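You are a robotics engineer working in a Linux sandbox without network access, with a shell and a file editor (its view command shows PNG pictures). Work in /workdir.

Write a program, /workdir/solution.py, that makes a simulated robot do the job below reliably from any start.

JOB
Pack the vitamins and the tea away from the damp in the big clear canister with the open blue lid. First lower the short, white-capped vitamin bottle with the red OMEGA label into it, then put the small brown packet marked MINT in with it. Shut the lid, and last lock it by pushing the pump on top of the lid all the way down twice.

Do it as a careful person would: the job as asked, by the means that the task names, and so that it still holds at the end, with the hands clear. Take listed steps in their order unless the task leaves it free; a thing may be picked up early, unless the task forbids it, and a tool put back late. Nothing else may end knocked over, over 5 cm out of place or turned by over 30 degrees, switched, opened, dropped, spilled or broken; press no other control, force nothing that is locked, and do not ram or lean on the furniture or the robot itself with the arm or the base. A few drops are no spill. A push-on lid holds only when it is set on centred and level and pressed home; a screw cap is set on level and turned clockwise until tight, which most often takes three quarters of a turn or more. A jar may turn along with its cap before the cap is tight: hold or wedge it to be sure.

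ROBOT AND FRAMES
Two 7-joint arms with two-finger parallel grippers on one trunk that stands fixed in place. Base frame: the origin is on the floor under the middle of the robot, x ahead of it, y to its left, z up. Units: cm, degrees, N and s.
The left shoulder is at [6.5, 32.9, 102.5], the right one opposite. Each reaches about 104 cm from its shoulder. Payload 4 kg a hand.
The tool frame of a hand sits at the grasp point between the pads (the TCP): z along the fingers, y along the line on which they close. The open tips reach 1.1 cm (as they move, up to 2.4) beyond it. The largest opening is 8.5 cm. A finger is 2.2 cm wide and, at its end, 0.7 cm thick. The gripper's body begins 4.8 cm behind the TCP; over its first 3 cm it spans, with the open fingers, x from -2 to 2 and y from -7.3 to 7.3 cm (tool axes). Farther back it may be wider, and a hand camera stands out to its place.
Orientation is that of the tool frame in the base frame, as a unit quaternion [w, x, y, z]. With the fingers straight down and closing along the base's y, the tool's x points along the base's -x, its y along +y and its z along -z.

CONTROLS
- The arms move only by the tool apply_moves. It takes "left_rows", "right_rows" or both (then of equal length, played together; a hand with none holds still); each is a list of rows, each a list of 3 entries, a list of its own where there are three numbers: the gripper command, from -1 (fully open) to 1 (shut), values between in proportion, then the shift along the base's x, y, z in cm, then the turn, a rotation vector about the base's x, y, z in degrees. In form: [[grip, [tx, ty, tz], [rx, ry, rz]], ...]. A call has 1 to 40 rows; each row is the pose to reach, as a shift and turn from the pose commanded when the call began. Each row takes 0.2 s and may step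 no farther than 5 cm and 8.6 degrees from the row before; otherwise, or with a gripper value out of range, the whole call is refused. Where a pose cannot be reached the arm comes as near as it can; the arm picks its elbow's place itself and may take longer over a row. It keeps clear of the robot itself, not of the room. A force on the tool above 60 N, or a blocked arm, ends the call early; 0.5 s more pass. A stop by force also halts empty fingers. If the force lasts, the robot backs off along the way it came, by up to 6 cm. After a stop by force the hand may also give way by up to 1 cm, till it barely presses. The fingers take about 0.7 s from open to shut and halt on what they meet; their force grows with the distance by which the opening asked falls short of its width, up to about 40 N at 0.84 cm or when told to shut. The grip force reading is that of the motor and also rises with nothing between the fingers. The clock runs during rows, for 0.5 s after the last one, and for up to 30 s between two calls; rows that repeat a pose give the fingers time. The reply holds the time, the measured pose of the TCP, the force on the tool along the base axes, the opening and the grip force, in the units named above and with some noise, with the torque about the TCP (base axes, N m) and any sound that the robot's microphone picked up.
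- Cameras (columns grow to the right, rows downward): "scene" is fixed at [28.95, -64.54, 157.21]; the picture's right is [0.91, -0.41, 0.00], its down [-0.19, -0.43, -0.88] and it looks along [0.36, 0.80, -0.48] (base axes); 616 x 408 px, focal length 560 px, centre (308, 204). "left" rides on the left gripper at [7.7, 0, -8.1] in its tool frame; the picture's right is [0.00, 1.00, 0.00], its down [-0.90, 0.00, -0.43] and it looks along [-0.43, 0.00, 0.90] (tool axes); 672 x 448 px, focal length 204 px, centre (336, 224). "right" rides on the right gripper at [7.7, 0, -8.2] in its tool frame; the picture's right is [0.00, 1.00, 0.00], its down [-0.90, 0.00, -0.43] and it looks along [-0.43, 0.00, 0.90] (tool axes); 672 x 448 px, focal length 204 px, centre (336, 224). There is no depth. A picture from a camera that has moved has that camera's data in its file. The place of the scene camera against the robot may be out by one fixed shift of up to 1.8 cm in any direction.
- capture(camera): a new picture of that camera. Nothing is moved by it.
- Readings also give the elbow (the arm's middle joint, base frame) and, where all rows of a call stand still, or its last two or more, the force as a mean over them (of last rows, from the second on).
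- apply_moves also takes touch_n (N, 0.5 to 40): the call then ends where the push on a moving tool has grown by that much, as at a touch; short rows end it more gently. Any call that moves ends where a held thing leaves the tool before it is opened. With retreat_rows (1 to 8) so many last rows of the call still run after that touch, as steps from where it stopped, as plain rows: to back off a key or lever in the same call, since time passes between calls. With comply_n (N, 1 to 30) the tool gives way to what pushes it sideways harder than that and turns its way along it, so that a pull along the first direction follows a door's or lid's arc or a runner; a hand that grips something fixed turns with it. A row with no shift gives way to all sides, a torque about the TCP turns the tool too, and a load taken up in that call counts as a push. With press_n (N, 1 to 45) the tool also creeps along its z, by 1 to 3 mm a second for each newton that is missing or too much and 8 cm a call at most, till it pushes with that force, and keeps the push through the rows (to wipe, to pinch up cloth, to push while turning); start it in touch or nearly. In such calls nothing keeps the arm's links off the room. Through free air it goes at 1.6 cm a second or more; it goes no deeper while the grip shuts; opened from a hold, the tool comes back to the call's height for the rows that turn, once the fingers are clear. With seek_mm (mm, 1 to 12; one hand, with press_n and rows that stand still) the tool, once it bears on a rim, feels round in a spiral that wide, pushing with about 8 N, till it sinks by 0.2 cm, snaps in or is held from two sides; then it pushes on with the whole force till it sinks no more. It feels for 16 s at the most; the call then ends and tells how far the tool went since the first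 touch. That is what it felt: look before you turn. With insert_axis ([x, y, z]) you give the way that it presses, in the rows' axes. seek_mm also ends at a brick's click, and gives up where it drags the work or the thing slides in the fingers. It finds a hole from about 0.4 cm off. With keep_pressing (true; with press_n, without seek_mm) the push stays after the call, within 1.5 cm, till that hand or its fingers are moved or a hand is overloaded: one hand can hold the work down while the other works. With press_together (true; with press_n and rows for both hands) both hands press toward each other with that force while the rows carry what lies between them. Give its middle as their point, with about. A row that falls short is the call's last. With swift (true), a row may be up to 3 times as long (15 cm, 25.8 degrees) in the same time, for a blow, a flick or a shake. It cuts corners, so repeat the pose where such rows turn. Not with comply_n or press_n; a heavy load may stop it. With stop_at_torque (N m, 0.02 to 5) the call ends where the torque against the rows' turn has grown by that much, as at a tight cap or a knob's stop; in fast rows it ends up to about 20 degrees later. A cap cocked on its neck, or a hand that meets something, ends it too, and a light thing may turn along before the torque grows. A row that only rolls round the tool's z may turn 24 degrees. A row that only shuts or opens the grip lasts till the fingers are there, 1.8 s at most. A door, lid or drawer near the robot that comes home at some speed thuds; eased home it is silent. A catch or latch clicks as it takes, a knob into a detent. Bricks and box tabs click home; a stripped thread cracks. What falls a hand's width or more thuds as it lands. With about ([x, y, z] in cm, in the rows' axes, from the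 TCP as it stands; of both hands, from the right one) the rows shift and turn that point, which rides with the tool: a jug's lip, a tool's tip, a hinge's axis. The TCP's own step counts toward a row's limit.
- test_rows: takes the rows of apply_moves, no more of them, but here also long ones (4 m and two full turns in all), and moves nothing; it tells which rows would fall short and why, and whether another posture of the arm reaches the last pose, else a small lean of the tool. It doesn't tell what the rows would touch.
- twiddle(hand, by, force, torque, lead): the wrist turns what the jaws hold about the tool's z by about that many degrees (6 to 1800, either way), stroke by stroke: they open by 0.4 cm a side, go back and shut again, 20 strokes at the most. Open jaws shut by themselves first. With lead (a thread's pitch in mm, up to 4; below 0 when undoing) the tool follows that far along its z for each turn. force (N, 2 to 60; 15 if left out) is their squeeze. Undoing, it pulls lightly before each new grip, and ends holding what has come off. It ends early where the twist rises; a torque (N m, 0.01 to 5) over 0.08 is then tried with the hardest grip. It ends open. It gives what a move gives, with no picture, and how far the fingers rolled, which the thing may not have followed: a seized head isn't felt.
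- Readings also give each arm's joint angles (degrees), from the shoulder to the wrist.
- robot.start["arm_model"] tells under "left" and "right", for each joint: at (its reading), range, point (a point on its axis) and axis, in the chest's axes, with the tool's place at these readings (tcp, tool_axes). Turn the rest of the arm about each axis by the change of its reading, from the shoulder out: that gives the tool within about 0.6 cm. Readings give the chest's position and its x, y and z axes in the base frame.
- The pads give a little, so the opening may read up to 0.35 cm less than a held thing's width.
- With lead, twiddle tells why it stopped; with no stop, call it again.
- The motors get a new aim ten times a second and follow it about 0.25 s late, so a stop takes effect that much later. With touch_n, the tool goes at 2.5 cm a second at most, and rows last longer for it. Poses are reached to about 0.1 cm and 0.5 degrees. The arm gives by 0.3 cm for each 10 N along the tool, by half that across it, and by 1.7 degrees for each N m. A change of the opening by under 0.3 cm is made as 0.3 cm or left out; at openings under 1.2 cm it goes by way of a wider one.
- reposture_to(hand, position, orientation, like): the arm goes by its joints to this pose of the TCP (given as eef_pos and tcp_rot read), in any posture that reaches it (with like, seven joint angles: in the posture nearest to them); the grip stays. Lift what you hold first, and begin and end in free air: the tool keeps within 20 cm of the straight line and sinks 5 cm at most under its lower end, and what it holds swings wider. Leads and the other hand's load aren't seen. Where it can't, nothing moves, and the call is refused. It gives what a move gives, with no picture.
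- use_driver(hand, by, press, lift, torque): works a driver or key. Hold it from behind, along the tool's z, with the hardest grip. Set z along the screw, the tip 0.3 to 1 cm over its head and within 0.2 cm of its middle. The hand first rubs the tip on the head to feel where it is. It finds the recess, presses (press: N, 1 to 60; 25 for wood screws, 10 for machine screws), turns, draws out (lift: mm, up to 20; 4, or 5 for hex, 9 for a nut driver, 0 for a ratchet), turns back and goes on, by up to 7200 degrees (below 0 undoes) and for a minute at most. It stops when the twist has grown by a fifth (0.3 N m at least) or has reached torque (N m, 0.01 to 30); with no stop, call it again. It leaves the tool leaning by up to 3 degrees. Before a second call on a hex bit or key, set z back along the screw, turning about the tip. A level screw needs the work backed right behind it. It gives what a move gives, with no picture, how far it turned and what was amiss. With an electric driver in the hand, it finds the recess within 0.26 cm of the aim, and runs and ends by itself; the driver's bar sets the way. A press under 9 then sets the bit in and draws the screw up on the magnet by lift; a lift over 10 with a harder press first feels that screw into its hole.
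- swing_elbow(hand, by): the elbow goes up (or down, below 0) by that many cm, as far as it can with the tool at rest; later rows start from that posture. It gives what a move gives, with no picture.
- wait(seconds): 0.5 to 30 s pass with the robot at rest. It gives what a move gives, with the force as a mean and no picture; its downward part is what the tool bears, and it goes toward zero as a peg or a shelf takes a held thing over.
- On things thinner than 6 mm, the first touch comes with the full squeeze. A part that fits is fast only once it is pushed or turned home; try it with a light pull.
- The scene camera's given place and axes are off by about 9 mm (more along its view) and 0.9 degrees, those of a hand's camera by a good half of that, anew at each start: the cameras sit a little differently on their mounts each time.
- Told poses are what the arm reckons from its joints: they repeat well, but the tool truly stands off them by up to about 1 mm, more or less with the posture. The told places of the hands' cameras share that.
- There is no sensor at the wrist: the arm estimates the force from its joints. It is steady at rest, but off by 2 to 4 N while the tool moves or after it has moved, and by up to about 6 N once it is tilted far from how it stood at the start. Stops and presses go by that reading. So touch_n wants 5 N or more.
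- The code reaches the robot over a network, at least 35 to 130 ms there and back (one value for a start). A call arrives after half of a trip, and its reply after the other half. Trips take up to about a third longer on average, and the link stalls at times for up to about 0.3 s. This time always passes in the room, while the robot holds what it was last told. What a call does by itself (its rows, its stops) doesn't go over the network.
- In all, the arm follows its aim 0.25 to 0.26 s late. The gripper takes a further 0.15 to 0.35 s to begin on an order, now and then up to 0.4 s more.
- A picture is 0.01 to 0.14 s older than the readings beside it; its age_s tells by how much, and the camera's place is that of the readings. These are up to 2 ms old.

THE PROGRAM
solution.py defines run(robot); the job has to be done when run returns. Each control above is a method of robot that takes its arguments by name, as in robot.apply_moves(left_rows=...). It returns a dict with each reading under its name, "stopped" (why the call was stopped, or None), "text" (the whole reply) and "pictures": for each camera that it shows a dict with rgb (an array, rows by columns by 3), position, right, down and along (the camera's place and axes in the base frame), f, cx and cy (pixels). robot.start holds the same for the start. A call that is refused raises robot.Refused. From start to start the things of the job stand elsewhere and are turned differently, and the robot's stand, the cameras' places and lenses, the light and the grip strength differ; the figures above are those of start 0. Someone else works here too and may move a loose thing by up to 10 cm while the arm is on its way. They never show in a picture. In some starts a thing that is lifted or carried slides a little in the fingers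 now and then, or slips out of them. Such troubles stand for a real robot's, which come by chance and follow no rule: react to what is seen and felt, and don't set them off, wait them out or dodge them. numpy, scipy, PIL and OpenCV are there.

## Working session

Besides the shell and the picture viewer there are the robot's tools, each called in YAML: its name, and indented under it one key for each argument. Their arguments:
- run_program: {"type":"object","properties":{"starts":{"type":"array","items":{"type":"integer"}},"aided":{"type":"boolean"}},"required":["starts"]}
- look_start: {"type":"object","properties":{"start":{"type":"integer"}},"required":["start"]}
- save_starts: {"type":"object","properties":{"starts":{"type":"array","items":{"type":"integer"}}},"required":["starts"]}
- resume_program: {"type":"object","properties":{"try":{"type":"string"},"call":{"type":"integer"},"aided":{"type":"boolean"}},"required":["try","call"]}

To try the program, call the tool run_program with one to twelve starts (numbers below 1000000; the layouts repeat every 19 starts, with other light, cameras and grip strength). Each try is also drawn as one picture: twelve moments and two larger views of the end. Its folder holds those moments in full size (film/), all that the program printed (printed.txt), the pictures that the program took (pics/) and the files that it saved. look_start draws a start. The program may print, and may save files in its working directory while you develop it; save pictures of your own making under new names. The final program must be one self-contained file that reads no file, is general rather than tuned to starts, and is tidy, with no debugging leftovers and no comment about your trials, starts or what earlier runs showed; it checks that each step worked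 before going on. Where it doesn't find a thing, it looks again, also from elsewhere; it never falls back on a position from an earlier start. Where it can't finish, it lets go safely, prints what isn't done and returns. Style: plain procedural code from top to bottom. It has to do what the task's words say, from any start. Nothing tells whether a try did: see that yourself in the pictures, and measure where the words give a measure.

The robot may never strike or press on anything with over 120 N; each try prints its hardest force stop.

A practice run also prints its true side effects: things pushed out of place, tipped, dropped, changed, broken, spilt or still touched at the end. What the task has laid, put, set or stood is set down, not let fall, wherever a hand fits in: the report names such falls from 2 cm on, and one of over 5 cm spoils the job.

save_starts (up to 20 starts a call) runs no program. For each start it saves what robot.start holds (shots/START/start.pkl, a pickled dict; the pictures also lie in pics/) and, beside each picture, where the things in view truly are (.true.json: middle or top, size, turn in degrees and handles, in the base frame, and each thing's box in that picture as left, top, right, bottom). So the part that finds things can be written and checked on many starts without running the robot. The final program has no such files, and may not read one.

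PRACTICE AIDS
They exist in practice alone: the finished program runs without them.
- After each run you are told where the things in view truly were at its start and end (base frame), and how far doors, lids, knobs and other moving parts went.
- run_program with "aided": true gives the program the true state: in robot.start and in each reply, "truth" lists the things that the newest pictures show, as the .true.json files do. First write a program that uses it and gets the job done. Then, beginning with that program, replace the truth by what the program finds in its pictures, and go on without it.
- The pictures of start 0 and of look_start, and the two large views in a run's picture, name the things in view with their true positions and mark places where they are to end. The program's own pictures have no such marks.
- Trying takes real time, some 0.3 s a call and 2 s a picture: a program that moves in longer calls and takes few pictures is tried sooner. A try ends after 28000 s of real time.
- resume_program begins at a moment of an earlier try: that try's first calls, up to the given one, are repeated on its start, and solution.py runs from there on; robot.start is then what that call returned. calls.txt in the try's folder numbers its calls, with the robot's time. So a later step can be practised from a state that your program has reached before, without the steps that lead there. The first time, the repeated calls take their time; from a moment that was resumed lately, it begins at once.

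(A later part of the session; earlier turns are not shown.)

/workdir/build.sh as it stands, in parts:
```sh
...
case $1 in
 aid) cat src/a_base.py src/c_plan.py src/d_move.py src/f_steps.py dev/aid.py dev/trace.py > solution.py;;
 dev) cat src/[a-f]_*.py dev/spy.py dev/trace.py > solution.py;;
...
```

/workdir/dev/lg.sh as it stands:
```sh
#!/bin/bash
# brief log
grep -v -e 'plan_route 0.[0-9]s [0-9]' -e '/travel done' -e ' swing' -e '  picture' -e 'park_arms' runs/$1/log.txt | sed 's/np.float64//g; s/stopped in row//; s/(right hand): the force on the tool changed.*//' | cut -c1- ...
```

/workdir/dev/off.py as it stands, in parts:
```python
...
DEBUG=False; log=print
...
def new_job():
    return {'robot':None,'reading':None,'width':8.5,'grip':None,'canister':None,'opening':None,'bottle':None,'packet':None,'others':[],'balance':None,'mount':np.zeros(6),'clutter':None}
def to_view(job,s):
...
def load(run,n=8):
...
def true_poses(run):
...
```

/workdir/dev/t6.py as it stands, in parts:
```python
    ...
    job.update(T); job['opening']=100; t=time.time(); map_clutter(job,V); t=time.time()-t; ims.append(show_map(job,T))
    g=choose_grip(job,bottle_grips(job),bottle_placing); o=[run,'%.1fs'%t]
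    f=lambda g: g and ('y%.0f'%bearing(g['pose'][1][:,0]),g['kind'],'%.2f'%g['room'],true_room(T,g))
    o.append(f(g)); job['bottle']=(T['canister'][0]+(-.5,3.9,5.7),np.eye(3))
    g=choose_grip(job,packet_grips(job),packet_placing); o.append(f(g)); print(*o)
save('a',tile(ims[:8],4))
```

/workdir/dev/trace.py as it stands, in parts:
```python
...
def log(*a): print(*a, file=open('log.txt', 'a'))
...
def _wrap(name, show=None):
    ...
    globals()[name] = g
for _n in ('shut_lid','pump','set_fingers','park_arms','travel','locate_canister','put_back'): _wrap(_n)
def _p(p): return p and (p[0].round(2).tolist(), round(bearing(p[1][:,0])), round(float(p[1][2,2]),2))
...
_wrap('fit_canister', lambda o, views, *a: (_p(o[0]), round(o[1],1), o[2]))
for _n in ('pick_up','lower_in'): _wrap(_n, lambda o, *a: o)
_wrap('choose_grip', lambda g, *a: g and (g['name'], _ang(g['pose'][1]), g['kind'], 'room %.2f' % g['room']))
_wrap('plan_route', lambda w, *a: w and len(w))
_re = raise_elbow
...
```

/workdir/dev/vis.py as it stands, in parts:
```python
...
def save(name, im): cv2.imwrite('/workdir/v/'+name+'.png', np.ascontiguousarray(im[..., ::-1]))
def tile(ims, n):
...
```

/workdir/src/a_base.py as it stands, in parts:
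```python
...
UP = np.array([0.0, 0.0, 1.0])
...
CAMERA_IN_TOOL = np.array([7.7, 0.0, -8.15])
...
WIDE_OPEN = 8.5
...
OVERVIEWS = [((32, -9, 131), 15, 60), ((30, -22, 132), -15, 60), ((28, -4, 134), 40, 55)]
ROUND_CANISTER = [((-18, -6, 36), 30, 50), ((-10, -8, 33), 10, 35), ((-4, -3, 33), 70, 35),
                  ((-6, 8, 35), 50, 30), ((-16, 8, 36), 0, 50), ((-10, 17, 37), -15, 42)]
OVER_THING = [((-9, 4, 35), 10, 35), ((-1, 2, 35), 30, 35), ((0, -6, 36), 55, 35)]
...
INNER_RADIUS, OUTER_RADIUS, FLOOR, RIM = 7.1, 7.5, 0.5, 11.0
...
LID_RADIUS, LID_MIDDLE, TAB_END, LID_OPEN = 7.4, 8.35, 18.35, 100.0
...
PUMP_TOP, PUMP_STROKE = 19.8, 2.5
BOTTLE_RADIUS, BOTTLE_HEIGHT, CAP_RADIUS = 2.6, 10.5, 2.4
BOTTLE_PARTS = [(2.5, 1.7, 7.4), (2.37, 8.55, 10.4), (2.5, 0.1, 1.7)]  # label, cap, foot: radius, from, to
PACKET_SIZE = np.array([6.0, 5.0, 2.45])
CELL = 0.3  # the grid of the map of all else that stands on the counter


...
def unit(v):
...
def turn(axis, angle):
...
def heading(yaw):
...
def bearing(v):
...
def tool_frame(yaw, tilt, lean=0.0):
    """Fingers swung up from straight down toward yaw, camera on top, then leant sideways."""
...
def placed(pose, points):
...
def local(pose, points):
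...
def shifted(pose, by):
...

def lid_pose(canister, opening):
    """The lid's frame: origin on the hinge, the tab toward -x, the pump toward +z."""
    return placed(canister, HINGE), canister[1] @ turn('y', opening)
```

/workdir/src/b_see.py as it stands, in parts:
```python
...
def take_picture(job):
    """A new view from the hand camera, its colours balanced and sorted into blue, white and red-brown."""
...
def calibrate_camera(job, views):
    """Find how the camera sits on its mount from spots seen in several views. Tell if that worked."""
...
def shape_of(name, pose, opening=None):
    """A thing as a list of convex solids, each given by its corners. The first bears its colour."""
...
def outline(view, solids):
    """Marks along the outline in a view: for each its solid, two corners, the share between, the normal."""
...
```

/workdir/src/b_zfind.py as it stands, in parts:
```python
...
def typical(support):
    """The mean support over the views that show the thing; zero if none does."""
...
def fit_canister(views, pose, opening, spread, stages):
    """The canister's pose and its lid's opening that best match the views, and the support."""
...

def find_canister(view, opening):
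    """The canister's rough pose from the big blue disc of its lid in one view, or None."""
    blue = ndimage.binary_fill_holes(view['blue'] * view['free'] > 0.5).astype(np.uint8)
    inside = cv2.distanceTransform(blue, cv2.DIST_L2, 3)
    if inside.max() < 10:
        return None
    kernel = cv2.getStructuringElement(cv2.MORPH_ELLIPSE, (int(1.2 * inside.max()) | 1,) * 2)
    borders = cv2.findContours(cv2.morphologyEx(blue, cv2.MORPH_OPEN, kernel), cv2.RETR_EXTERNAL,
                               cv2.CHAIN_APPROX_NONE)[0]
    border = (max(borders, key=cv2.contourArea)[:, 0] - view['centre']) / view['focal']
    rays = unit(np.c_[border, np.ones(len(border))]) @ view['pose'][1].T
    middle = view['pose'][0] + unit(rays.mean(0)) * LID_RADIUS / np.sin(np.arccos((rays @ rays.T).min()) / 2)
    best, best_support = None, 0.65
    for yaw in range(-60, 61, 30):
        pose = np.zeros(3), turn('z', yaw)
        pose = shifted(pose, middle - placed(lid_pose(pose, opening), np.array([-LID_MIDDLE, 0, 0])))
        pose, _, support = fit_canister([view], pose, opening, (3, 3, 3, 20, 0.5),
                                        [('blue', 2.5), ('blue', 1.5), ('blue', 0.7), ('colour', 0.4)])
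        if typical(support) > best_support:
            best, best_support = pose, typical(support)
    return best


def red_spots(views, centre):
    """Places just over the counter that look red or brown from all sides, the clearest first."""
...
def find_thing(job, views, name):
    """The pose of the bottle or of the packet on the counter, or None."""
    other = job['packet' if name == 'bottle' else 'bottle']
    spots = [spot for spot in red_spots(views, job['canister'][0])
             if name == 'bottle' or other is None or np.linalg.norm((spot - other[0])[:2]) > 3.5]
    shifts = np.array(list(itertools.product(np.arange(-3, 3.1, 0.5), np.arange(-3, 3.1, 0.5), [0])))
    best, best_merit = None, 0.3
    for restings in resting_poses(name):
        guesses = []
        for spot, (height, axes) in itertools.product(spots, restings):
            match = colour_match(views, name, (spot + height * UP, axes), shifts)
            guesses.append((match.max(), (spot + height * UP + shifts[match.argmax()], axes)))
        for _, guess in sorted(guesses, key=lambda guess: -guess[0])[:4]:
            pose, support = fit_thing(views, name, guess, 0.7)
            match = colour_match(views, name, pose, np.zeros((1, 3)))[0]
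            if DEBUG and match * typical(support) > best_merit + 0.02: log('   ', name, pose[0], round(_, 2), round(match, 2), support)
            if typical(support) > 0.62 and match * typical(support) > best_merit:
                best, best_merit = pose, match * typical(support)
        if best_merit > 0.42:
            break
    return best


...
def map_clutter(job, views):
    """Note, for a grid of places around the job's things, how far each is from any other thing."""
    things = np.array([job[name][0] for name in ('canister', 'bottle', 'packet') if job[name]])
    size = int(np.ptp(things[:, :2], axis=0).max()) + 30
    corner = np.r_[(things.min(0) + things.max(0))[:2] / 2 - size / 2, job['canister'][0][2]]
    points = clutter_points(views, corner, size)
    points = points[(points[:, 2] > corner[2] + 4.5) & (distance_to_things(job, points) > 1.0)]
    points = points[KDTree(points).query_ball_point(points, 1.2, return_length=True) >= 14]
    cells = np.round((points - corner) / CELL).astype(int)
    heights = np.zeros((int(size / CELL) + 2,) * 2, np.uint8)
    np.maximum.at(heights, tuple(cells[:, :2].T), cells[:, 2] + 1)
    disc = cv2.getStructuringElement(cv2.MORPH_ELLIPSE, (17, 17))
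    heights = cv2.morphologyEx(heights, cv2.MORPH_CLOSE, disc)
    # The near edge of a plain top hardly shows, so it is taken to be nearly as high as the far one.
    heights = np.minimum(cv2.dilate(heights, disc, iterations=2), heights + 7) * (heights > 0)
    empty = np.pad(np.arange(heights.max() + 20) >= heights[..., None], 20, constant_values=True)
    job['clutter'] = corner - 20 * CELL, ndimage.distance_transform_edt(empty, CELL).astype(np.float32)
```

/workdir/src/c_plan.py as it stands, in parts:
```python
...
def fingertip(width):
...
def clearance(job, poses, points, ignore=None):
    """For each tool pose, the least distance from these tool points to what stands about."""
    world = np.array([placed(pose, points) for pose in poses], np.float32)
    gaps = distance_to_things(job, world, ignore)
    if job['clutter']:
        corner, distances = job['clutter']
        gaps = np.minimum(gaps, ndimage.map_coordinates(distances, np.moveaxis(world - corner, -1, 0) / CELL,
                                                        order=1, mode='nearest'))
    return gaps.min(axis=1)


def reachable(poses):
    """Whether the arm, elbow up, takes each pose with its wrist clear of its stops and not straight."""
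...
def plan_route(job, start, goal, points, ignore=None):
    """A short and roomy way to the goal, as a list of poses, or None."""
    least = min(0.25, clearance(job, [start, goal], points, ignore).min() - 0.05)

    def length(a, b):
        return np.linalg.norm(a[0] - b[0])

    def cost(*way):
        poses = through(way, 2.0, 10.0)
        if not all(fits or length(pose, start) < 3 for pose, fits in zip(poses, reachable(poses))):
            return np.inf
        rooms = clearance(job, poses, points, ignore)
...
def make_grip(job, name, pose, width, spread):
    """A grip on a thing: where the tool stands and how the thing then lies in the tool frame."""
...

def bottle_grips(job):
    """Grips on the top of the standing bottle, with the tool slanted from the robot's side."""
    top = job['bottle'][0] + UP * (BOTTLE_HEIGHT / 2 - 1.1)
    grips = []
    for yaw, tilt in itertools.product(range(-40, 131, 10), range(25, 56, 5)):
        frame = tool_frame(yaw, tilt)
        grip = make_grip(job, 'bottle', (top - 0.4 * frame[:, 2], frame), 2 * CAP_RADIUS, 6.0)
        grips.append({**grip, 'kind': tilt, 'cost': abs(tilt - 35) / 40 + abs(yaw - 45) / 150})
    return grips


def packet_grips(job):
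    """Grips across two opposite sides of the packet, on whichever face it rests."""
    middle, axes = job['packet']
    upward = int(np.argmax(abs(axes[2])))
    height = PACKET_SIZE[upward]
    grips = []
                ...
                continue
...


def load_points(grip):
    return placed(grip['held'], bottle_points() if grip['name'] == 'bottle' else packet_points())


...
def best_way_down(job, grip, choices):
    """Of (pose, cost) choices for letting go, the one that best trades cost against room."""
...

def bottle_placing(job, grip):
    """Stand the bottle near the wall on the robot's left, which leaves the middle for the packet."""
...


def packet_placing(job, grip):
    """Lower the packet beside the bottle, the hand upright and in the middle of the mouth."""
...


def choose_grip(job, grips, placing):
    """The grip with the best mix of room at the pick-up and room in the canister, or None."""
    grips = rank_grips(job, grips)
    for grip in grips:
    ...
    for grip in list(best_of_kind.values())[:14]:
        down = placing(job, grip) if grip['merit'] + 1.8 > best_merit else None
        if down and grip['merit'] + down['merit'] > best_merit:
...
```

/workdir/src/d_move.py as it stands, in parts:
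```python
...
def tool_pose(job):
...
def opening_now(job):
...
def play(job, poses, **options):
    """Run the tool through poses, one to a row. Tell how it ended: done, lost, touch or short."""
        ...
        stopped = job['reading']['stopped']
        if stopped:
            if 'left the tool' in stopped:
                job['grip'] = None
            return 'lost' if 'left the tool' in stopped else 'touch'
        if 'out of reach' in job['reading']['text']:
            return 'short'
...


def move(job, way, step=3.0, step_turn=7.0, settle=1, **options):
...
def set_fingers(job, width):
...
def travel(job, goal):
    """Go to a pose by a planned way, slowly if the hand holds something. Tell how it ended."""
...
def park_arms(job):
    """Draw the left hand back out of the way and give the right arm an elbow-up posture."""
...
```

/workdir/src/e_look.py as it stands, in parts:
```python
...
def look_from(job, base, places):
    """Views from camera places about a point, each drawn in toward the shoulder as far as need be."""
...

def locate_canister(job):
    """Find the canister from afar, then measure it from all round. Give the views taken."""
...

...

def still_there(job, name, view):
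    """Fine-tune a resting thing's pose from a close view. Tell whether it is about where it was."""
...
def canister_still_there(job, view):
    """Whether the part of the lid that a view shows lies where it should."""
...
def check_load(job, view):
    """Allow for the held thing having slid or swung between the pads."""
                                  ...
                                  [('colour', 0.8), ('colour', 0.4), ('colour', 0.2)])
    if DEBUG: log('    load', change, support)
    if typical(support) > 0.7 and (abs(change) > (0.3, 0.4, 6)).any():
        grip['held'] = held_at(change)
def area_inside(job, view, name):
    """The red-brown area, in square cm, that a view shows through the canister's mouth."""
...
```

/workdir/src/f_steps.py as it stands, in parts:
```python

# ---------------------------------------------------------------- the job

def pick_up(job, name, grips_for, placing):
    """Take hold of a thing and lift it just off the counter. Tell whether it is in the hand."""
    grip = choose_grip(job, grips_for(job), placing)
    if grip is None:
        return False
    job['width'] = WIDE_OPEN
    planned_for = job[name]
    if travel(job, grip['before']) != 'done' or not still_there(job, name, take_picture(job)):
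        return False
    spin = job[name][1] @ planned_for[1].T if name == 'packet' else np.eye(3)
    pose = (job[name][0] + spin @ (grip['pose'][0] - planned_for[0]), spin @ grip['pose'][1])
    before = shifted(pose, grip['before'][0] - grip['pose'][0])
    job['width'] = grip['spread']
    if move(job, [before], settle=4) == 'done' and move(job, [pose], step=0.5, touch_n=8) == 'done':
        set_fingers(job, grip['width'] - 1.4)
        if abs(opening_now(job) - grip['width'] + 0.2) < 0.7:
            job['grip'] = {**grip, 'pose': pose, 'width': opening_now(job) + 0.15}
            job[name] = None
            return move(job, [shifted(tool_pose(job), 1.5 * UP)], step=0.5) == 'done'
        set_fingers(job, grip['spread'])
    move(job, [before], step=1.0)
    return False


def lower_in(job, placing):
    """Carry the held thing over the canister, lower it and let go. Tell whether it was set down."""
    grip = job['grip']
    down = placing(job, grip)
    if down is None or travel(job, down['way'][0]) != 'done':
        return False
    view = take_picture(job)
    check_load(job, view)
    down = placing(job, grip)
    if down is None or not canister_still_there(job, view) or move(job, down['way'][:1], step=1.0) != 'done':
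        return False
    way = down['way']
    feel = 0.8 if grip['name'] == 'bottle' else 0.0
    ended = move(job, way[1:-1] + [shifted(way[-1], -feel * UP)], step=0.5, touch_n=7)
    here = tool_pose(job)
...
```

View /workdir/v/a.png

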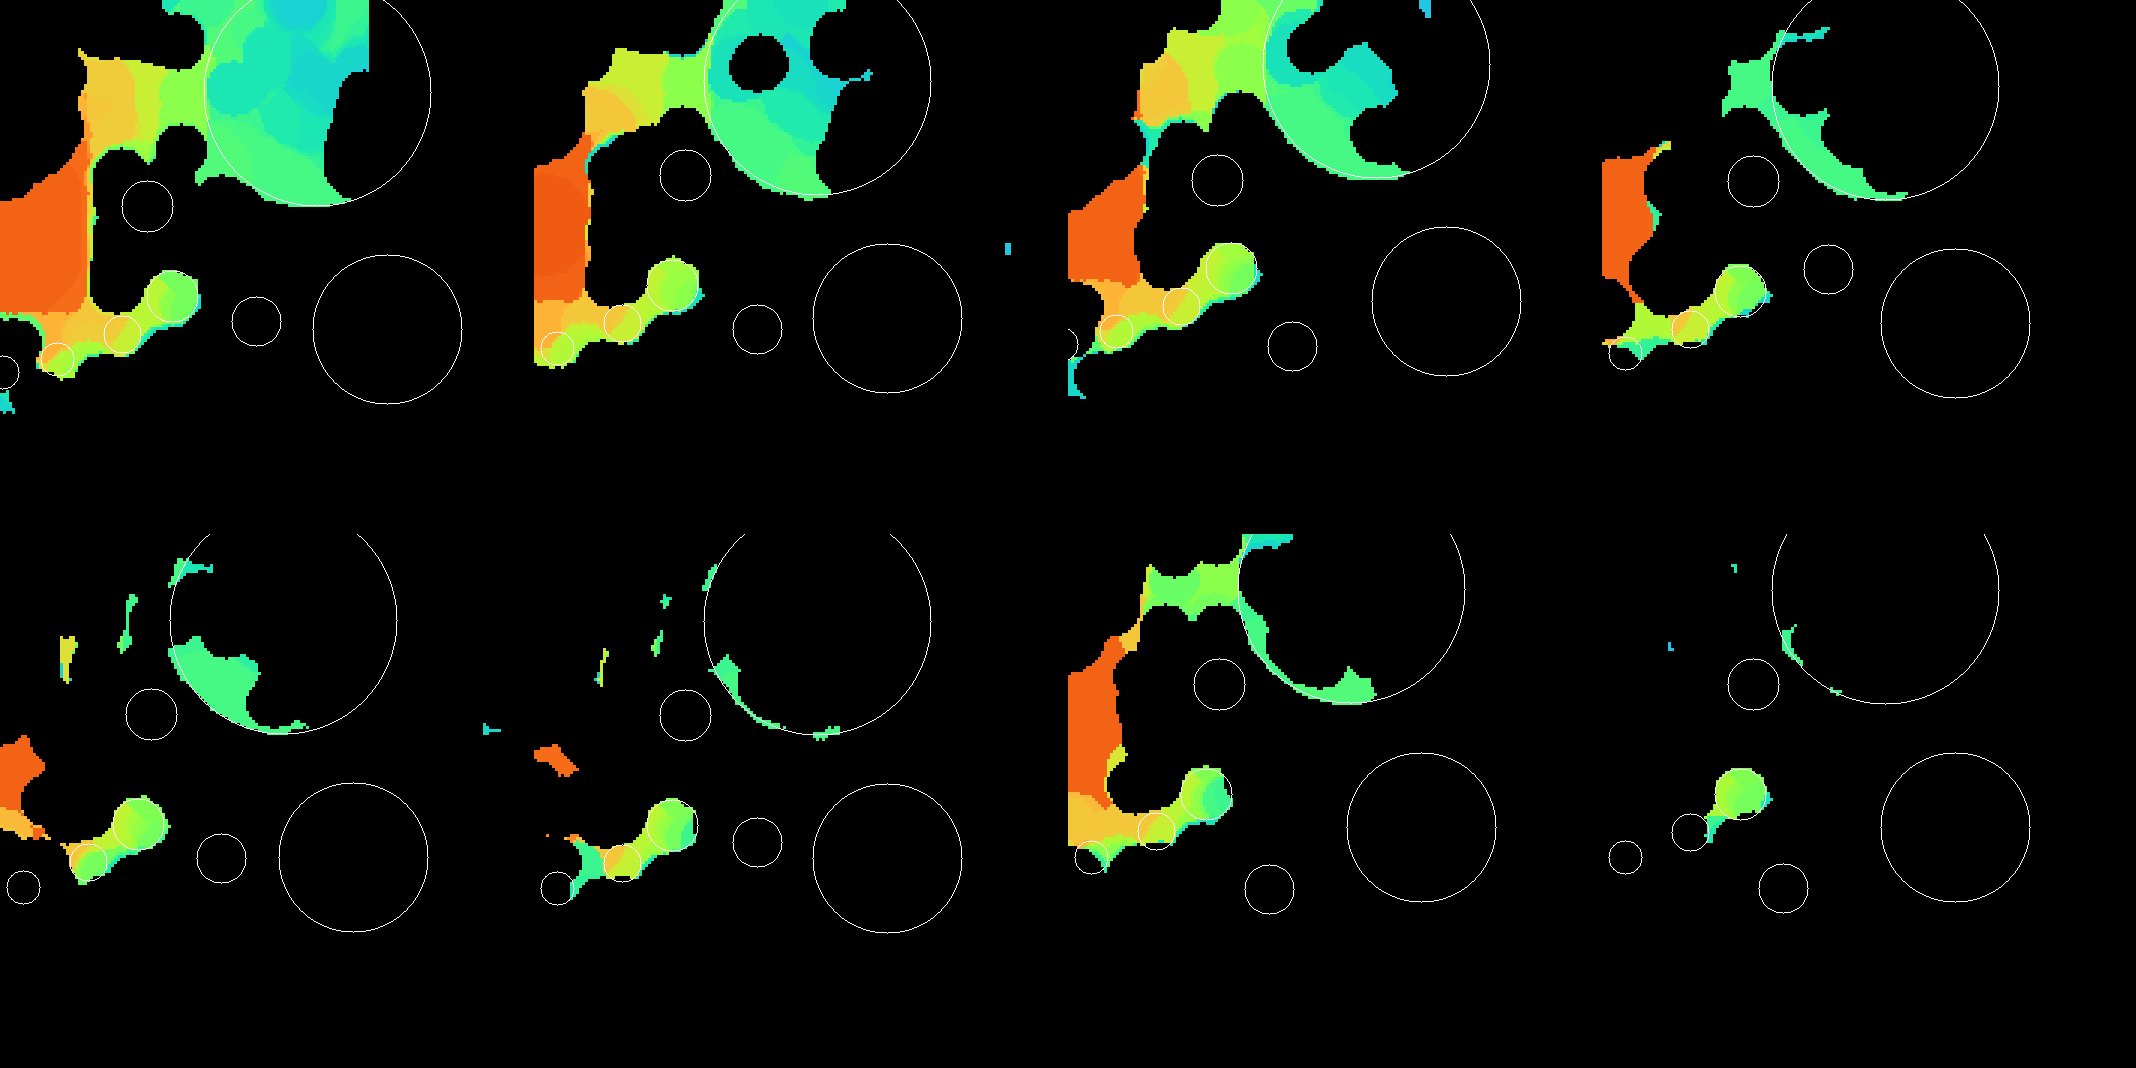

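```bash
cd /workdir; sed -i 's/cv2.dilate(heights, disc, iterations=2), heights + 7/cv2.dilate(heights, disc), heights + 7/' src/b_zfind.py; cd dev; python3 t6.py 013_start{57,58,67} 012_start{54,40,41,42,43}; cd ..; dev/lg.sh 013_start67 200 | tail -50
```

```text
013_start57 4.0s ('y40', 40, '0.39', 'true 1.30(NUIT)') ('y-19', (1, 40, -1, 0), '0.74', 'true 1.12(NUIT)')
013_start58 3.0s ('y20', 35, '0.65', 'true 0.68(bowl)') ('y-16', (0, 40, -1, 0), '1.46', 'true 2.57(NUIT)')
013_start67 3.5s ('y30', 25, '1.74', 'true 1.86(case)') ('y5', (0, 20, -1, 0), '1.52', 'true 3.35(NUIT)')
012_start54 1.6s ('y-10', 35, '1.13', 'true 0.44(box)') ('y-53', (1, 20, 0, 9), '0.87', 'true 0.68(NUIT)')
012_start40 1.6s ('y20', 35, '0.65', 'true 0.68(bowl)') ('y-9', (1, 40, -1, 0), '1.10', 'true 2.89(NUIT)')
012_start41 1.6s ('y20', 35, '0.93', 'true 0.68(bowl)') ('y-13', (0, 50, -1, 0), '0.34', 'true 0.90(NUIT)')
012_start42 1.6s ('y-10', 35, '1.06', 'true 0.44(box)') ('y29', (1, 20, -1, 0), '1.45', 'true 4.79(NUIT)')
012_start43 1.5s ('y30', 40, '0.55', 'true 0.37(bowl)') ('y-7', (1, 30, -1, 0), '1.43', 'true 5.83(FER)')
    choose_grip 0.1s ('bottle', 'y30 t25', 25, 'room 1.93')
    still_there 0.0s ('bottle', True, ([71.52, 8.87, 96.16], 5, 1.0))
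 115.8 pick_up done 5 [ 69.07   7.38 106.57] y30 t25 err 0.09 F [0.0, 0.6, 0.9] w 6.05 0.0 q [ 39  47  18  38 -14  72   2]   
 119.2 pick_up done 14 [ 71.39   8.82 100.68] y30 t25 err 0.04 F [-0.6, 0.7, 1.3] w 6.05 0.1 q [ 38  52  17  38 -14  66   3]   
 120.9 pick_up/set_fingers done 3 [ 71.41   8.8  100.75] y30 t25 err 0.08 F [-0.5, -0.1, 2.1] w 4.73 21.9 q [ 38  52  17  38 -14  66   3]   
 122.4 pick_up done 4 [ 71.31   8.83 102.15] y30 t25 err 0.14 F [-0.2, 0.5, 0.8] w 4.73 22.3 q [ 38  52  17  35 -14  69   2]   
    pick_up 0.2s True
    load [ 0.24  0.12 -5.03] [0.64]
    fit_canister 0.0s (([59.46, -12.86, 90.93], 0, 1.0), (99.5), array([1.]))
 129.2 lower_in done 2 [ 58.77  -8.96 113.63] y100 t25 err 0.07 F [0.1, 0.1, 0.7] w 4.73 21.5 q [ 10  37  -4  43 -23  98  83]   
 135.4 lower_in touch 28 [ 58.84  -8.97 101.15] y100 t25 err 0.76 F [-0.4, -0.6, 1.6] w 4.73 21.8 q [  9  38  -5  65 -22  77  92]  28 
 137.0 lower_in/set_fingers done 3 [ 58.84  -8.97 101.14] y100 t25 err 0.01 F [-0.3, 0.0, 0.9] w 5.43 0.1 q [  9  38  -5  65 -22  77  92]   
 140.8 lower_in done 16 [ 58.74  -8.99 113.66] y100 t25 err 0.06 F [-0.5, -0.5, 1.1] w 5.39 0.1 q [  9  37  -6  43 -22  98  83]   
    lower_in 0.2s True
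    still_there 0.0s ('bottle', True, ([58.58, -8.67, 96.63], 60, 1.0))
    fit_canister 0.0s (([59.45, -12.9, 90.93], 0, 1.0), (99.5), array([1.]))
    inside bottle 1.5266153088028676 True True
    choose_grip 1.8s ('packet', 'y5 t20', (0, 20, -1, 0), 'room 1.45')
    still_there 0.0s ('packet', True, ([55.02, 2.52, 92.15], 95, 1.0))
 149.7 pick_up done 5 [51.44  2.23 99.62] y5 t20 err 0.03 F [0.0, 0.1, 2.3] w 7.19 0.0 q [ 58  28  21  83   2  54 -36]   
 153.3 pick_up done 15 [53.61  2.35 93.49] y5 t20 err 0.06 F [-0.3, 1.1, 1.4] w 7.19 0.0 q [ 55  34  20  86   0  45 -35]   
 155.0 pick_up/set_fingers done 3 [53.61  2.36 93.52] y5 t20 err 0.03 F [-0.4, 1.2, 2.1] w 5.92 20.9 q [ 55  34  20  86   0  45 -35]   
 156.4 pick_up done 4 [53.57  2.4  94.98] y5 t20 err 0.07 F [-0.8, -0.9, 1.0] w 5.87 21.8 q [ 55  33  20  85   1  47 -35]   
    pick_up 1.9s True
    load [ 0.2   0.23 -1.95] [1.]
    fit_canister 0.0s (([59.54, -13.04, 90.93], 0, 1.0), (99.5), array([0.88]))
 163.6 lower_in done 2 [ 59.68 -14.17 107.44] y-81 t6 err 0.08 F [-0.1, 0.4, 1.0] w 5.92 21.5 q [ 37  41  37  47 -17  98 -90]   
 170.1 lower_in touch 27 [ 59.71 -14.14  95.08] y-81 t6 err 0.22 F [0.3, -0.1, 3.8] w 5.92 22.1 q [ 40  44  37  66 -19  78 -88]  27 
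 171.6 lower_in/set_fingers done 3 [ 59.71 -14.14  95.08] y-81 t6 err 0.00 F [0.3, -0.2, 3.2] w 6.6 0.0 q [ 40  44  37  66 -19  78 -88]   
 175.4 lower_in done 16 [ 59.64 -14.22 107.4 ] y-81 t6 err 0.09 F [-0.4, 0.0, 1.6] w 6.6 0.1 q [ 37  40  37  48 -18  97 -90]   
    lower_in 0.5s True
    still_there 0.0s ('packet', True, ([59.73, -15.13, 93.42], 12, 0.97))
    fit_canister 0.0s (([59.53, -13.02, 90.93], 0, 1.0), (99.5), array([0.94]))
    inside packet 19.125949445669725 True True
    fit_canister 0.0s (([59.66, -12.86, 90.93], 0, 1.0), (100.0), array([0.97]))
    lid True
 185.4 shut_lid done 17 [ 69.94 -14.3  120.37] y161 t90 err 0.12 F [-1.2, 0.8, 0.2] w 2.99 0.1 q [ -9  39   4  79 -96  84 -71]   
 198.9 shut_lid done 62 [ 49.63 -14.34 102.52] y-20 t90 err 0.03 F [-0.8, 1.5, 0.5] w 2.99 0.1 q [-12  43   8 126 -93  95  79]   
 201.5 shut_lid done 10 [ 46.96 -21.92 102.39] y-20 t90 err 0.07 F [-0.2, 1.7, 0.7] w 2.99 0.1 q [-22  44  12 125 -81 100  81]   
 207.6 pump done 8 [ 59.65 -12.73 114.29] y35 t18 err 0.04 F [0.2, 0.6, 1.2] w 0.0 16.8 q [ 27  24  16  62 -13  79  22]   
 210.9 pump done 14 [ 59.62 -12.78 110.91] y35 t19 err 1.09 F [0.2, -0.3, 15.9] w 0.0 12.1 q [ 27  23  15  70 -13  71  24]   
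 211.9 pump done 2 [ 59.61 -12.79 110.9 ] y35 t19 err 0.49 F [-1.0, -0.6, 21.9] w 0.0 11.6 q [ 27  23  15  70 -13  70  24]   
 212.8 pump done 2 [ 59.6  -12.79 110.89] y35 t19 err 0.49 F [-2.2, -1.0, 26.4] w 0.0 12.5 q [ 27  22  15  70 -13  70  24]   
 215.4 pump done 10 [ 59.65 -12.7  115.24] y35 t17 err 2.08 F [0.3, 0.6, 0.7] w 0.0 17.0 q [ 26  24  15  59 -13  82  22]   
 216.3 pump done 2 [ 59.65 -12.69 114.41] y35 t18 err 0.09 F [-1.0, -0.2, 1.6] w 0.0 17.7 q [ 26  24  15  61 -12  79  22]   
 219.7 pump done 14 [ 59.67 -12.72 110.91] y35 t19 err 1.09 F [-2.4, -0.9, 15.8] w 0.0 12.3 q [ 26  23  14  69 -12  71  23]   
 220.6 pump done 2 [ 59.66 -12.72 110.9 ] y35 t19 err 0.49 F [-2.9, -1.0, 21.9] w 0.0 12.2 q [ 26  23  14  70 -12  71  23]   
 221.6 pump done 2 [ 59.65 -12.73 110.89] y35 t19 err 0.49 F [-4.5, -1.5, 27.9] w 0.0 12.3 q [ 26  23  14  70 -12  70  23]   
 224.2 pump done 10 [ 59.64 -12.76 115.19] y35 t17 err 2.13 F [0.3, 0.8, 1.7] w 0.0 16.8 q [ 26  25  16  58 -13  82  22]   
 225.9 pump done 6 [ 51.64 -16.78 123.37] y35 t18 err 0.07 F [0.3, 0.3, 1.0] w 0.0 17.4 q [ 26  12  16  61 -11  90  22]   
```

```bash
cd /workdir/dev; cat > t9.py <<'E'
from off import *
ims=[]
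for run in sys.argv[1:]:
    job,V=load(run,7); T=true_poses(run)
    for v in V:
        if v['tag'].startswith(('shut_lid','pump')):
            op=100 if not ims or len(ims)%4==0 else 0
            p,o,s=fit_canister([v],T['canister'],op,(1,1,0.02,3,3),[('blue',0.8),('colour',0.4),('colour',0.2)])
            print(run,v['tag'],p[0]-T['canister'][0],o,s)
            im=v['rgb'].copy()
            for q in outline(v,shape_of('canister',p,o))['spot']: cv2.circle(im,tuple(np.int32(q).tolist()),1,(0,255,0),-1)
            ims.append(cv2.resize(im,None,fx=.7,fy=.7))
save('a',tile(ims,4))
E
python3 t9.py 013_start67 013_start58
```

```text
013_start67 shut_lid [ 0.09  0.09 -0.01] 100.18922071070449 [0.97]
013_start67 shut_lid [0.08 0.46 0.06] 0.14332045950164837 [0.89]
013_start67 pump [-0.14  0.09 -0.  ] -2.7682498435171192 [0.84]
013_start67 pump [-0.15  0.12 -0.01] -2.749926916738804 [1.]
013_start58 shut_lid [ 0.05 -0.08 -0.03] 99.99520563297189 [0.97]
013_start58 shut_lid [ 0.01 -0.16  0.03] -0.16228953579265581 [0.87]
013_start58 pump [ 0.01 -0.16  0.03] -0.18159520612332639 [0.9]
013_start58 pump [ 0.02 -0.2  -0.  ] -2.1851417980381838 [0.97]
```

View /workdir/v/a.png

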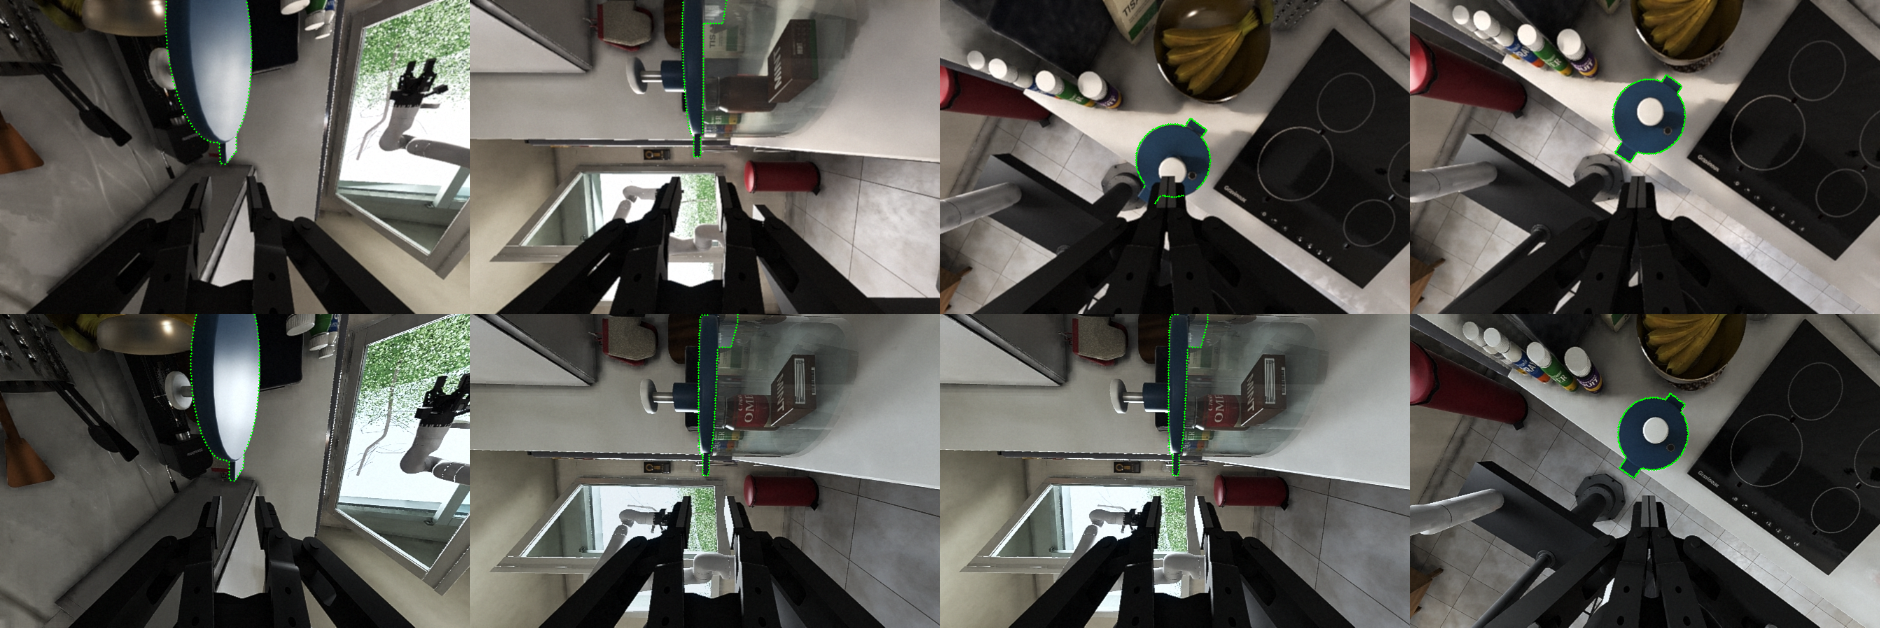

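```bash
cd /workdir; cp -r src src_bak1; python3 - <<'E'
def sub(f, old, new):
    s=open(f).read(); assert s.count(old)==1, (f, old, s.count(old)); open(f,'w').write(s.replace(old,new))
def cut(f, a, b, new):
    s=open(f).read(); i=s.index(a); j=s.index(b,i) if b else len(s); open(f,'w').write(s[:i]+new+s[j:])

# ---- base
sub('src/a_base.py', "PACKET_SIZE = np.array([6.0, 5.0, 2.45])\n",
 "PACKET_SIZE = np.array([6.0, 5.0, 2.45])\nSIZES = {'bottle': np.array([2 * BOTTLE_RADIUS, 2 * BOTTLE_RADIUS, BOTTLE_HEIGHT]), 'packet': PACKET_SIZE}\n")
sub('src/a_base.py', "def lid_pose(", '''def stands_upright(pose):
    return pose[1][2, 2] > 0.8


def within_walls(canister, point):
    return np.linalg.norm((point - canister[0])[:2]) < INNER_RADIUS


def lid_pose(''')

# ---- find
cut('src/b_zfind.py', "def find_canister(", "    blue = ndimage", '''def find_canister(view, openings):
    """The canister's rough pose and its lid's opening from the big blue disc in one view, or None."""
''')
cut('src/b_zfind.py', "    for yaw in range(-60, 61, 30):\n", "    return best\n", '''    for yaw, opening in itertools.product(range(-60, 61, 30), openings):
        pose = np.zeros(3), turn('z', yaw)
        pose = shifted(pose, middle - placed(lid_pose(pose, opening), np.array([-LID_MIDDLE, 0, 0])))
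        pose, _, support = fit_canister([view], pose, opening, (3, 3, 3, 20, 0.5),
                                        [('blue', 2.5), ('blue', 1.5), ('blue', 0.7), ('colour', 0.4)])
        if typical(support) > best_support:
            best, best_support = (pose, opening), typical(support)
''')
cut('src/b_zfind.py', '    """The pose of the bottle or of the packet on the counter', "    shifts = np.array(", '''    """The pose of the bottle or of the packet, on the counter or on the canister's floor, or None."""
    other = job['packet' if name == 'bottle' else 'bottle']
    spots = [spot + FLOOR * UP * within_walls(job['canister'], spot) for spot in red_spots(views, job['canister'][0])
             if name == 'bottle' or other is None or np.linalg.norm((spot - other[0])[:2]) > 3.5]
''')
cut('src/b_zfind.py', "            if DEBUG and match", "            if typical(support) > 0.62", "")

# ---- plan
sub('src/c_plan.py', "    least = min(0.25, clearance(job, [start, goal], points, ignore).min() - 0.05)\n",
 "    at_start, at_goal = clearance(job, [start, goal], points, ignore)\n    least = min(0.3, at_start, max(at_goal, 0.0)) - 0.05\n")
cut('src/c_plan.py', "        gaps = np.minimum(gaps, ndimage.map_coordinates(", "    return gaps.min", '''        cells = np.moveaxis(world - corner, -1, 0) / CELL
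        gaps = np.minimum(gaps, job['leeway'] + ndimage.map_coordinates(distances, cells, order=1, mode='nearest'))
''')
sub('src/c_plan.py', "def bottle_grips(job):", "def cap_grips(job):")
cut('src/c_plan.py', "def packet_grips(job):", "def load_points(", '''def side_grips(job, name):
    """Grips across two opposite sides of the packet, on whichever face it rests, or of the lying bottle."""
    (middle, axes), size = job[name], SIZES[name]
    upward = int(np.argmax(abs(axes[2])))
    height, depth = size[upward], 1.7 if name == 'packet' else BOTTLE_RADIUS + 1.2
    grips = []
    for lengthwise, across in itertools.permutations([k for k in range(3) if k != upward]):
        width = size[across]
        for sign, tilt, offset, lean in itertools.product((1, -1), range(0, 51, 10), (-1, 0, 1), (0, 9, -9)):
            yaw = bearing(sign * axes[:, lengthwise])
            upright, frame = tool_frame(yaw, tilt), tool_frame(yaw, tilt, lean)
            lowest = 0.5 + 1.1 * np.sin(np.radians(tilt)) + (width / 2 + 1) * np.sin(np.radians(abs(lean)))
            tip = (middle + heading(yaw) * (offset * np.clip(size[lengthwise] / 2 - 1.5, 0, 1.5) + tilt / 90)
                   + UP * (max(height - depth, lowest) - height / 2))
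            if width > WIDE_OPEN - 1.2 or tip[2] > middle[2] + height / 2 - 0.7:
                continue
            grip = make_grip(job, name, (tip - fingertip(width) * upright[:, 2], upright), width, width + 1.2)
            grips.append({**grip, 'pose': (tip - fingertip(width) * frame[:, 2], frame), 'placing': laying_down,
                          'kind': (across, tilt, offset, abs(lean)),
                          'cost': abs(lean) / 15 + (abs(tilt - 20) / 100 if name == 'packet' else tilt / 30)})
    return grips


''')
sub('src/c_plan.py', "        grips.append({**grip, 'kind': tilt, 'cost': abs(tilt - 35) / 40 + abs(yaw - 45) / 150})\n",
 "        grips.append({**grip, 'placing': standing_up, 'kind': tilt,\n                      'cost': abs(tilt - 35) / 40 + abs(yaw - 45) / 150})\n")
sub('src/c_plan.py', "def bottle_placing(job, grip):", "def standing_up(job, grip):")
cut('src/c_plan.py', "def packet_placing(job, grip):", "    grips = rank_grips", '''def laying_down(job, grip):
    """Lay a thing beside the standing bottle or else in the middle, the hand upright in the mouth."""
    centre, bottle = job['canister'][0], job['bottle']
    beside = bottle and stands_upright(bottle)
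    away = bearing(centre - bottle[0]) if beside else bearing(-job['canister'][1][:, 1])
    rises = (0.0, 0.6, 1.2, 2.4) if beside or not bottle else (0.0, 2.4, 3.6, 4.6, 5.6)
    choices = []
    for yaw, tilt, ahead, rise in itertools.product((-15, 0, 15, 165, 180, 195), (-6, 0, 6),
                                                    (-0.4, 0, 0.4, 0.8, 1.2), rises):
        frame = tool_frame(away + yaw, tilt)
        height = FLOOR - (load_points(grip) @ frame[2]).min() + rise
        fall = height + frame[2] @ grip['held'][0] - FLOOR - SIZES[grip['name']].min() / 2
        spot = centre + heading(away) * ahead + heading(away + yaw) * np.sin(np.radians(tilt)) * 5 + UP * height
        choices.append(((spot, frame), 0.35 * rise + (1.0 if fall > 1.7 else 0.0)))
    return best_way_down(job, grip, choices)


def choose_grip(job, name):
    """The grip with the best mix of room at the pick-up and room in the canister, or None."""
    grips = cap_grips(job) if name == 'bottle' and stands_upright(job[name]) else side_grips(job, name)
''')
sub('src/c_plan.py', "down = placing(job, grip) if", "down = grip['placing'](job, grip) if")

# ---- move
cut('src/d_move.py', "        if stopped:\n", "        if 'out of reach'", '''        if job['grip'] and ('left the tool' in (stopped or '') or opening_now(job) < job['grip']['width'] - 1.1):
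            job['grip'] = None
            return 'lost'
        if stopped:
            return 'touch'
''')

# ---- look
cut('src/e_look.py', "def locate_canister(job):", "def still_there(", '''def note_canister(job, pose, opening):
    """Take a new pose for the canister; what is packed goes along with it."""
    for name in job['packed']:
        if job[name]:
            job[name] = (placed(pose, local(job['canister'], job[name][0])),
                         pose[1] @ job['canister'][1].T @ job[name][1])
    job['canister'], job['opening'] = pose, opening


def locate_canister(job, openings):
    """Find the canister from afar, then measure it from all round. Give the views taken."""
    for place in 2 * OVERVIEWS:
        views = look_from(job, np.zeros(3), [place])
        rough = views and find_canister(views[0], openings)
        if not rough:
            continue
        note_canister(job, *rough)
        views += look_from(job, job['canister'][0], ROUND_CANISTER)
        if not job['mount'].any() and not calibrate_camera(job, views):
            continue
        pose, opening, support = fit_canister(views, *rough, (3, 3, 3, 10, 3),
                                              [('blue', 2.5), ('blue', 1), ('colour', 0.4), ('colour', 0.2)])
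        if typical(support) > 0.7 and typical(support[-2:]) > 0.6:
            note_canister(job, pose, opening)
            return views
    raise RuntimeError('the canister with the blue lid was not found')


def survey(job):
    """Find the canister, the things that are still to be packed and all that stands near them."""
    names = [name for name in SIZES if name not in job['packed']]
    views = locate_canister(job, [LID_OPEN])
    for name in names:
        job[name] = find_thing(job, views, name)
    for name in names:
        spot = job[name][0] if job[name] else job['canister'][0] + 14 * heading(90 + 120 * job['misses'])
        views += look_from(job, np.r_[spot[:2], job['canister'][0][2]], OVER_THING)
    for name in names:
        job[name] = find_thing(job, views, name)
    job['misses'] += not all(job[name] for name in names)
    map_clutter(job, views)
    return views


''')
sub('src/e_look.py', "    if DEBUG: log('    load', change, support)\n", "")
open('src/f_steps.py','w').write('''

# ---------------------------------------------------------------- the job

def pick_up(job, name):
    """Take hold of a thing and lift it just off the counter. Tell whether it is in the hand."""
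    grip = choose_grip(job, name)
    if grip is None:
        job['leeway'] = min(job['leeway'] + 0.3, 0.9)
        return False
    job['width'] = WIDE_OPEN
    planned_for = job[name]
    if travel(job, grip['before']) != 'done' or not still_there(job, name, take_picture(job)):
        return False
    spin = np.eye(3) if grip['placing'] is standing_up else job[name][1] @ planned_for[1].T
    pose = (job[name][0] + spin @ (grip['pose'][0] - planned_for[0]), spin @ grip['pose'][1])
    before = shifted(pose, grip['before'][0] - grip['pose'][0])
    job['width'] = grip['spread']
    if move(job, [before], settle=4) == 'done' and move(job, [pose], step=0.5, touch_n=8) == 'done':
        set_fingers(job, grip['width'] - 1.4)
        if abs(opening_now(job) - grip['width'] + 0.2) < 0.7:
            job['grip'] = {**grip, 'pose': pose, 'before': before, 'width': opening_now(job) + 0.15}
            job[name] = None
            if move(job, [shifted(tool_pose(job), 1.5 * UP)], step=0.5) != 'lost':
                return True
        set_fingers(job, grip['spread'])
    move(job, [before], step=1.0)
    return False


def let_go(job, width):
    """Open the fingers a little and note where that leaves the thing."""
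    grip, tool = job['grip'], tool_pose(job)
    job['grip'] = None
    job[grip['name']] = placed(tool, grip['held'][0]), tool[1] @ grip['held'][1]
    set_fingers(job, width)


def lower_in(job):
    """Carry the held thing over the canister, lower it and let go. Tell whether it was set down."""
    grip = job['grip']
    down = grip['placing'](job, grip)
    if down is None or travel(job, down['way'][0]) != 'done':
        return False
    view = take_picture(job)
    check_load(job, view)
    down = grip['placing'](job, grip)
    if down is None or not canister_still_there(job, view) or move(job, down['way'][:1], step=1.0) != 'done':
        return False
    way = down['way']
    feel = 0.8 if grip['name'] == 'bottle' else 0.0
    ended = move(job, way[1:-1] + [shifted(way[-1], -feel * UP)], step=0.5, touch_n=7)
    height = tool_pose(job)[0][2]
    arrived = ended != 'lost' and height < way[-1][0][2] + 2.0
    if arrived:
        let_go(job, grip['width'] + 0.5)
    move(job, [pose for pose in way[:0:-1] if pose[0][2] > height + 0.5] + way[:1], step=1.0)
    return arrived


def seen_inside(job, name, view):
    """Whether a view into the mouth shows the thing that has just been let go there."""
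    return still_there(job, name, view) or area_inside(job, view, name) > 6


def pack(job, name):
    """Bring a thing into the canister, looking anew whenever a step fails."""
    for _ in range(7):
        holding = job['grip'] or job[name] and pick_up(job, name)
        if holding and lower_in(job) and seen_inside(job, name, take_picture(job)):
            break
        if job['grip']:
            locate_canister(job, [LID_OPEN])
            continue
        here = tool_pose(job)
        if holding and here[0][2] < job['canister'][0][2] + BOTTLE_HEIGHT + 5:
            travel(job, shifted(here, 5 * UP))
        views = survey(job)
        if job[name] and within_walls(job['canister'], job[name][0]):
            break
        if not job[name] and max(area_inside(job, view, name) for view in views) > 6:
            break
    else:
        raise RuntimeError(f'the {name} could not be brought into the canister')
    job['packed'].append(name)


def cage_pose(job, opening, back=0.0):
    """The tool from the right with a finger on each side of the lid's tab, camera toward the hinge."""
    lid = lid_pose(job['canister'], opening)
    fingers = job['canister'][1] @ heading(70)
    inward = unit(lid[1][:, 0] - fingers * (lid[1][:, 0] @ fingers))
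    spot = placed(lid, np.array([0.65 - TAB_END, 0, -0.2])) - fingers * (1.6 + back)
    return spot, np.column_stack([inward, np.cross(fingers, inward), fingers])


def swing_lid(job):
    """Lead the lid down by its tab, gently at the end. Tell whether a side view then shows it shut."""
    job['width'] = 3.0
    ready = cage_pose(job, job['opening'], 8)
    if travel(job, ready) != 'done' or not canister_still_there(job, take_picture(job)):
        return False
    if move(job, [cage_pose(job, job['opening'])], step=0.5, touch_n=8) != 'done':
        move(job, [ready], step=1.0)
        return False
    angles = np.r_[np.arange(job['opening'], 15, -3), np.arange(15, 8, -1), np.arange(8, -1.1, -0.35)]
    play(job, [cage_pose(job, angle) for angle in angles])
    here = tool_pose(job)
    move(job, [shifted(here, -8 * here[1][:, 2])], step=1.0)
    _, job['opening'], support = fit_canister([take_picture(job)], job['canister'], 0.0, (1, 1, 0.02, 3, 3),
                                              [('blue', 0.8), ('colour', 0.4), ('colour', 0.2)])
    if typical(support) < 0.6:
        job['opening'] = LID_OPEN
    return job['opening'] < 2


def shut_lid(job):
    for _ in range(4):
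        if swing_lid(job):
            return
        locate_canister(job, [LID_OPEN, 0.0])
        if job['opening'] < 3:
            return
    raise RuntimeError('the lid could not be shut')


def over_pump(job):
    """Bring the shut fingertips over the pump. Give the pose in which they touch its knob, or None."""
    job['width'] = 0.0
    for yaw, tilt in ((35, 18), (20, 25), (35, 32), (10, 40)):
        frame = tool_frame(yaw, tilt)
        knob = job['canister'][0] + PUMP_TOP * UP - frame @ (-1.0, 0, fingertip(0)), frame
        if reachable([shifted(knob, rise * UP) for rise in (3, -4)]).all():
            there = travel(job, shifted(knob, 2.5 * UP)) == 'done'
            return knob if there and canister_still_there(job, take_picture(job)) else None
    return None


def press_pump(job, knob):
    """Push the knob down until it gives no more and let it rise. Tell whether it reached its stop."""
    resting = job['reading']['right_ft_force'][2]
    move(job, [shifted(knob, -(PUMP_STROKE + 1.0) * UP)], step=0.4, settle=2)
    for _ in range(3):
        before = tool_pose(job)
        play(job, [shifted(before, -0.5 * UP)] * 2)
        height = tool_pose(job)[0][2]
        firm = before[0][2] - height < 0.15 and job['reading']['right_ft_force'][2] - resting > 17
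        if firm:
            break
    move(job, [shifted(knob, 3 * UP)], step=1.0)
    move(job, [shifted(knob, 2 * UP)], step=1.0, settle=3)
    return firm and abs(knob[0][2] - height - PUMP_STROKE) < 0.8


def pump(job):
    strokes = 0
    for _ in range(4):
        knob = over_pump(job)
        while knob and strokes < 2 and press_pump(job, knob):
            strokes += 1
        if strokes == 2:
            return
        locate_canister(job, [0.0])
    raise RuntimeError(f'the pump went all the way down only {strokes} of 2 times')


def withdraw(job):
    """Set down whatever is still held where it was picked up, and take the hand away."""
    grip = job['grip']
    if grip:
        if travel(job, shifted(grip['pose'], 2 * UP)) != 'done' and job['grip']:
            print(f"There is no safe way to set the {grip['name']} down; it is still held.")
            return
        if job['grip'] and move(job, [shifted(grip['pose'], -0.5 * UP)], step=0.5, touch_n=7) != 'lost':
            let_go(job, grip['spread'])
            move(job, [grip['before']], step=1.0)
    eye, yaw, tilt = OVERVIEWS[0]
    travel(job, (eye - tool_frame(yaw, tilt) @ CAMERA_IN_TOOL, tool_frame(yaw, tilt)))


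def run(robot):
    job = {'robot': robot, 'reading': robot.start, 'width': WIDE_OPEN, 'grip': None,
           'balance': None, 'mount': np.zeros(6), 'clutter': None, 'leeway': 0.0, 'misses': 0,
           'canister': None, 'opening': LID_OPEN, 'bottle': None, 'packet': None, 'packed': []}
    steps = ['put the bottle in', 'put the packet in', 'shut the lid', 'push the pump down twice']
    done = 0
    try:
        park_arms(job)
        survey(job)
        if not (job['bottle'] and job['packet']):
            survey(job)
        pack(job, 'bottle')
        done += 1
        pack(job, 'packet')
        done += 1
        shut_lid(job)
        done += 1
        pump(job)
        print('Done: both things are packed, the lid is shut and the pump went down twice.')
    except (RuntimeError, robot.Refused) as trouble:
        print(f"Stopped because {trouble}. Not done: {', '.join(steps[done:])}.")
    withdraw(job)
''')
E
python3 - <<'E'
s=open('/workdir/dev/trace.py').read()
s=s.replace("'locate_canister','put_back')","'locate_canister','withdraw')")
s=s.replace("for _n in ('pick_up','lower_in'):","for _n in ('pick_up','lower_in','swing_lid','press_pump','area_inside','canister_still_there'):")
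s=s.replace("_wrap('plan_route'","_wrap('find_thing', lambda o, job, v, name: (name, _p(o)))\n_wrap('best_way_down', None)\n_cl = check_load\ndef check_load(job, view):\n    a = job['grip']['held']; _cl(job, view); b = job['grip']['held']\n    if a is not b: log('    LOAD MOVED', a[0], b[0], np.degrees(Rotation.from_matrix(b[1] @ a[1].T).as_rotvec()))\n_wrap('plan_route'")
open('/workdir/dev/trace.py','w').write(s)
s=open('/workdir/dev/off.py').read()
s=s.replace("'clutter':None}","'clutter':None,'leeway':0.,'misses':0,'packed':[]}")
open('/workdir/dev/off.py','w').write(s)
s=open('/workdir/dev/t6.py').read()
s=s.replace("choose_grip(job,bottle_grips(job),bottle_placing)","choose_grip(job,'bottle')").replace("choose_grip(job,packet_grips(job),packet_placing)","choose_grip(job,'packet')")
open('/workdir/dev/t6.py','w').write(s)
E
cd /workdir/dev; python3 t6.py 013_start{57,67}; cd ..; ./build.sh dev
```

```text
013_start57 4.2s ('y40', 40, '0.39', 'true 1.30(NUIT)') ('y-19', (1, 40, -1, 0), '0.74', 'true 1.12(NUIT)')
013_start67 3.9s ('y30', 25, '1.74', 'true 1.86(case)') ('y5', (0, 20, -1, 0), '1.52', 'true 3.35(NUIT)')
1241 solution.py
```

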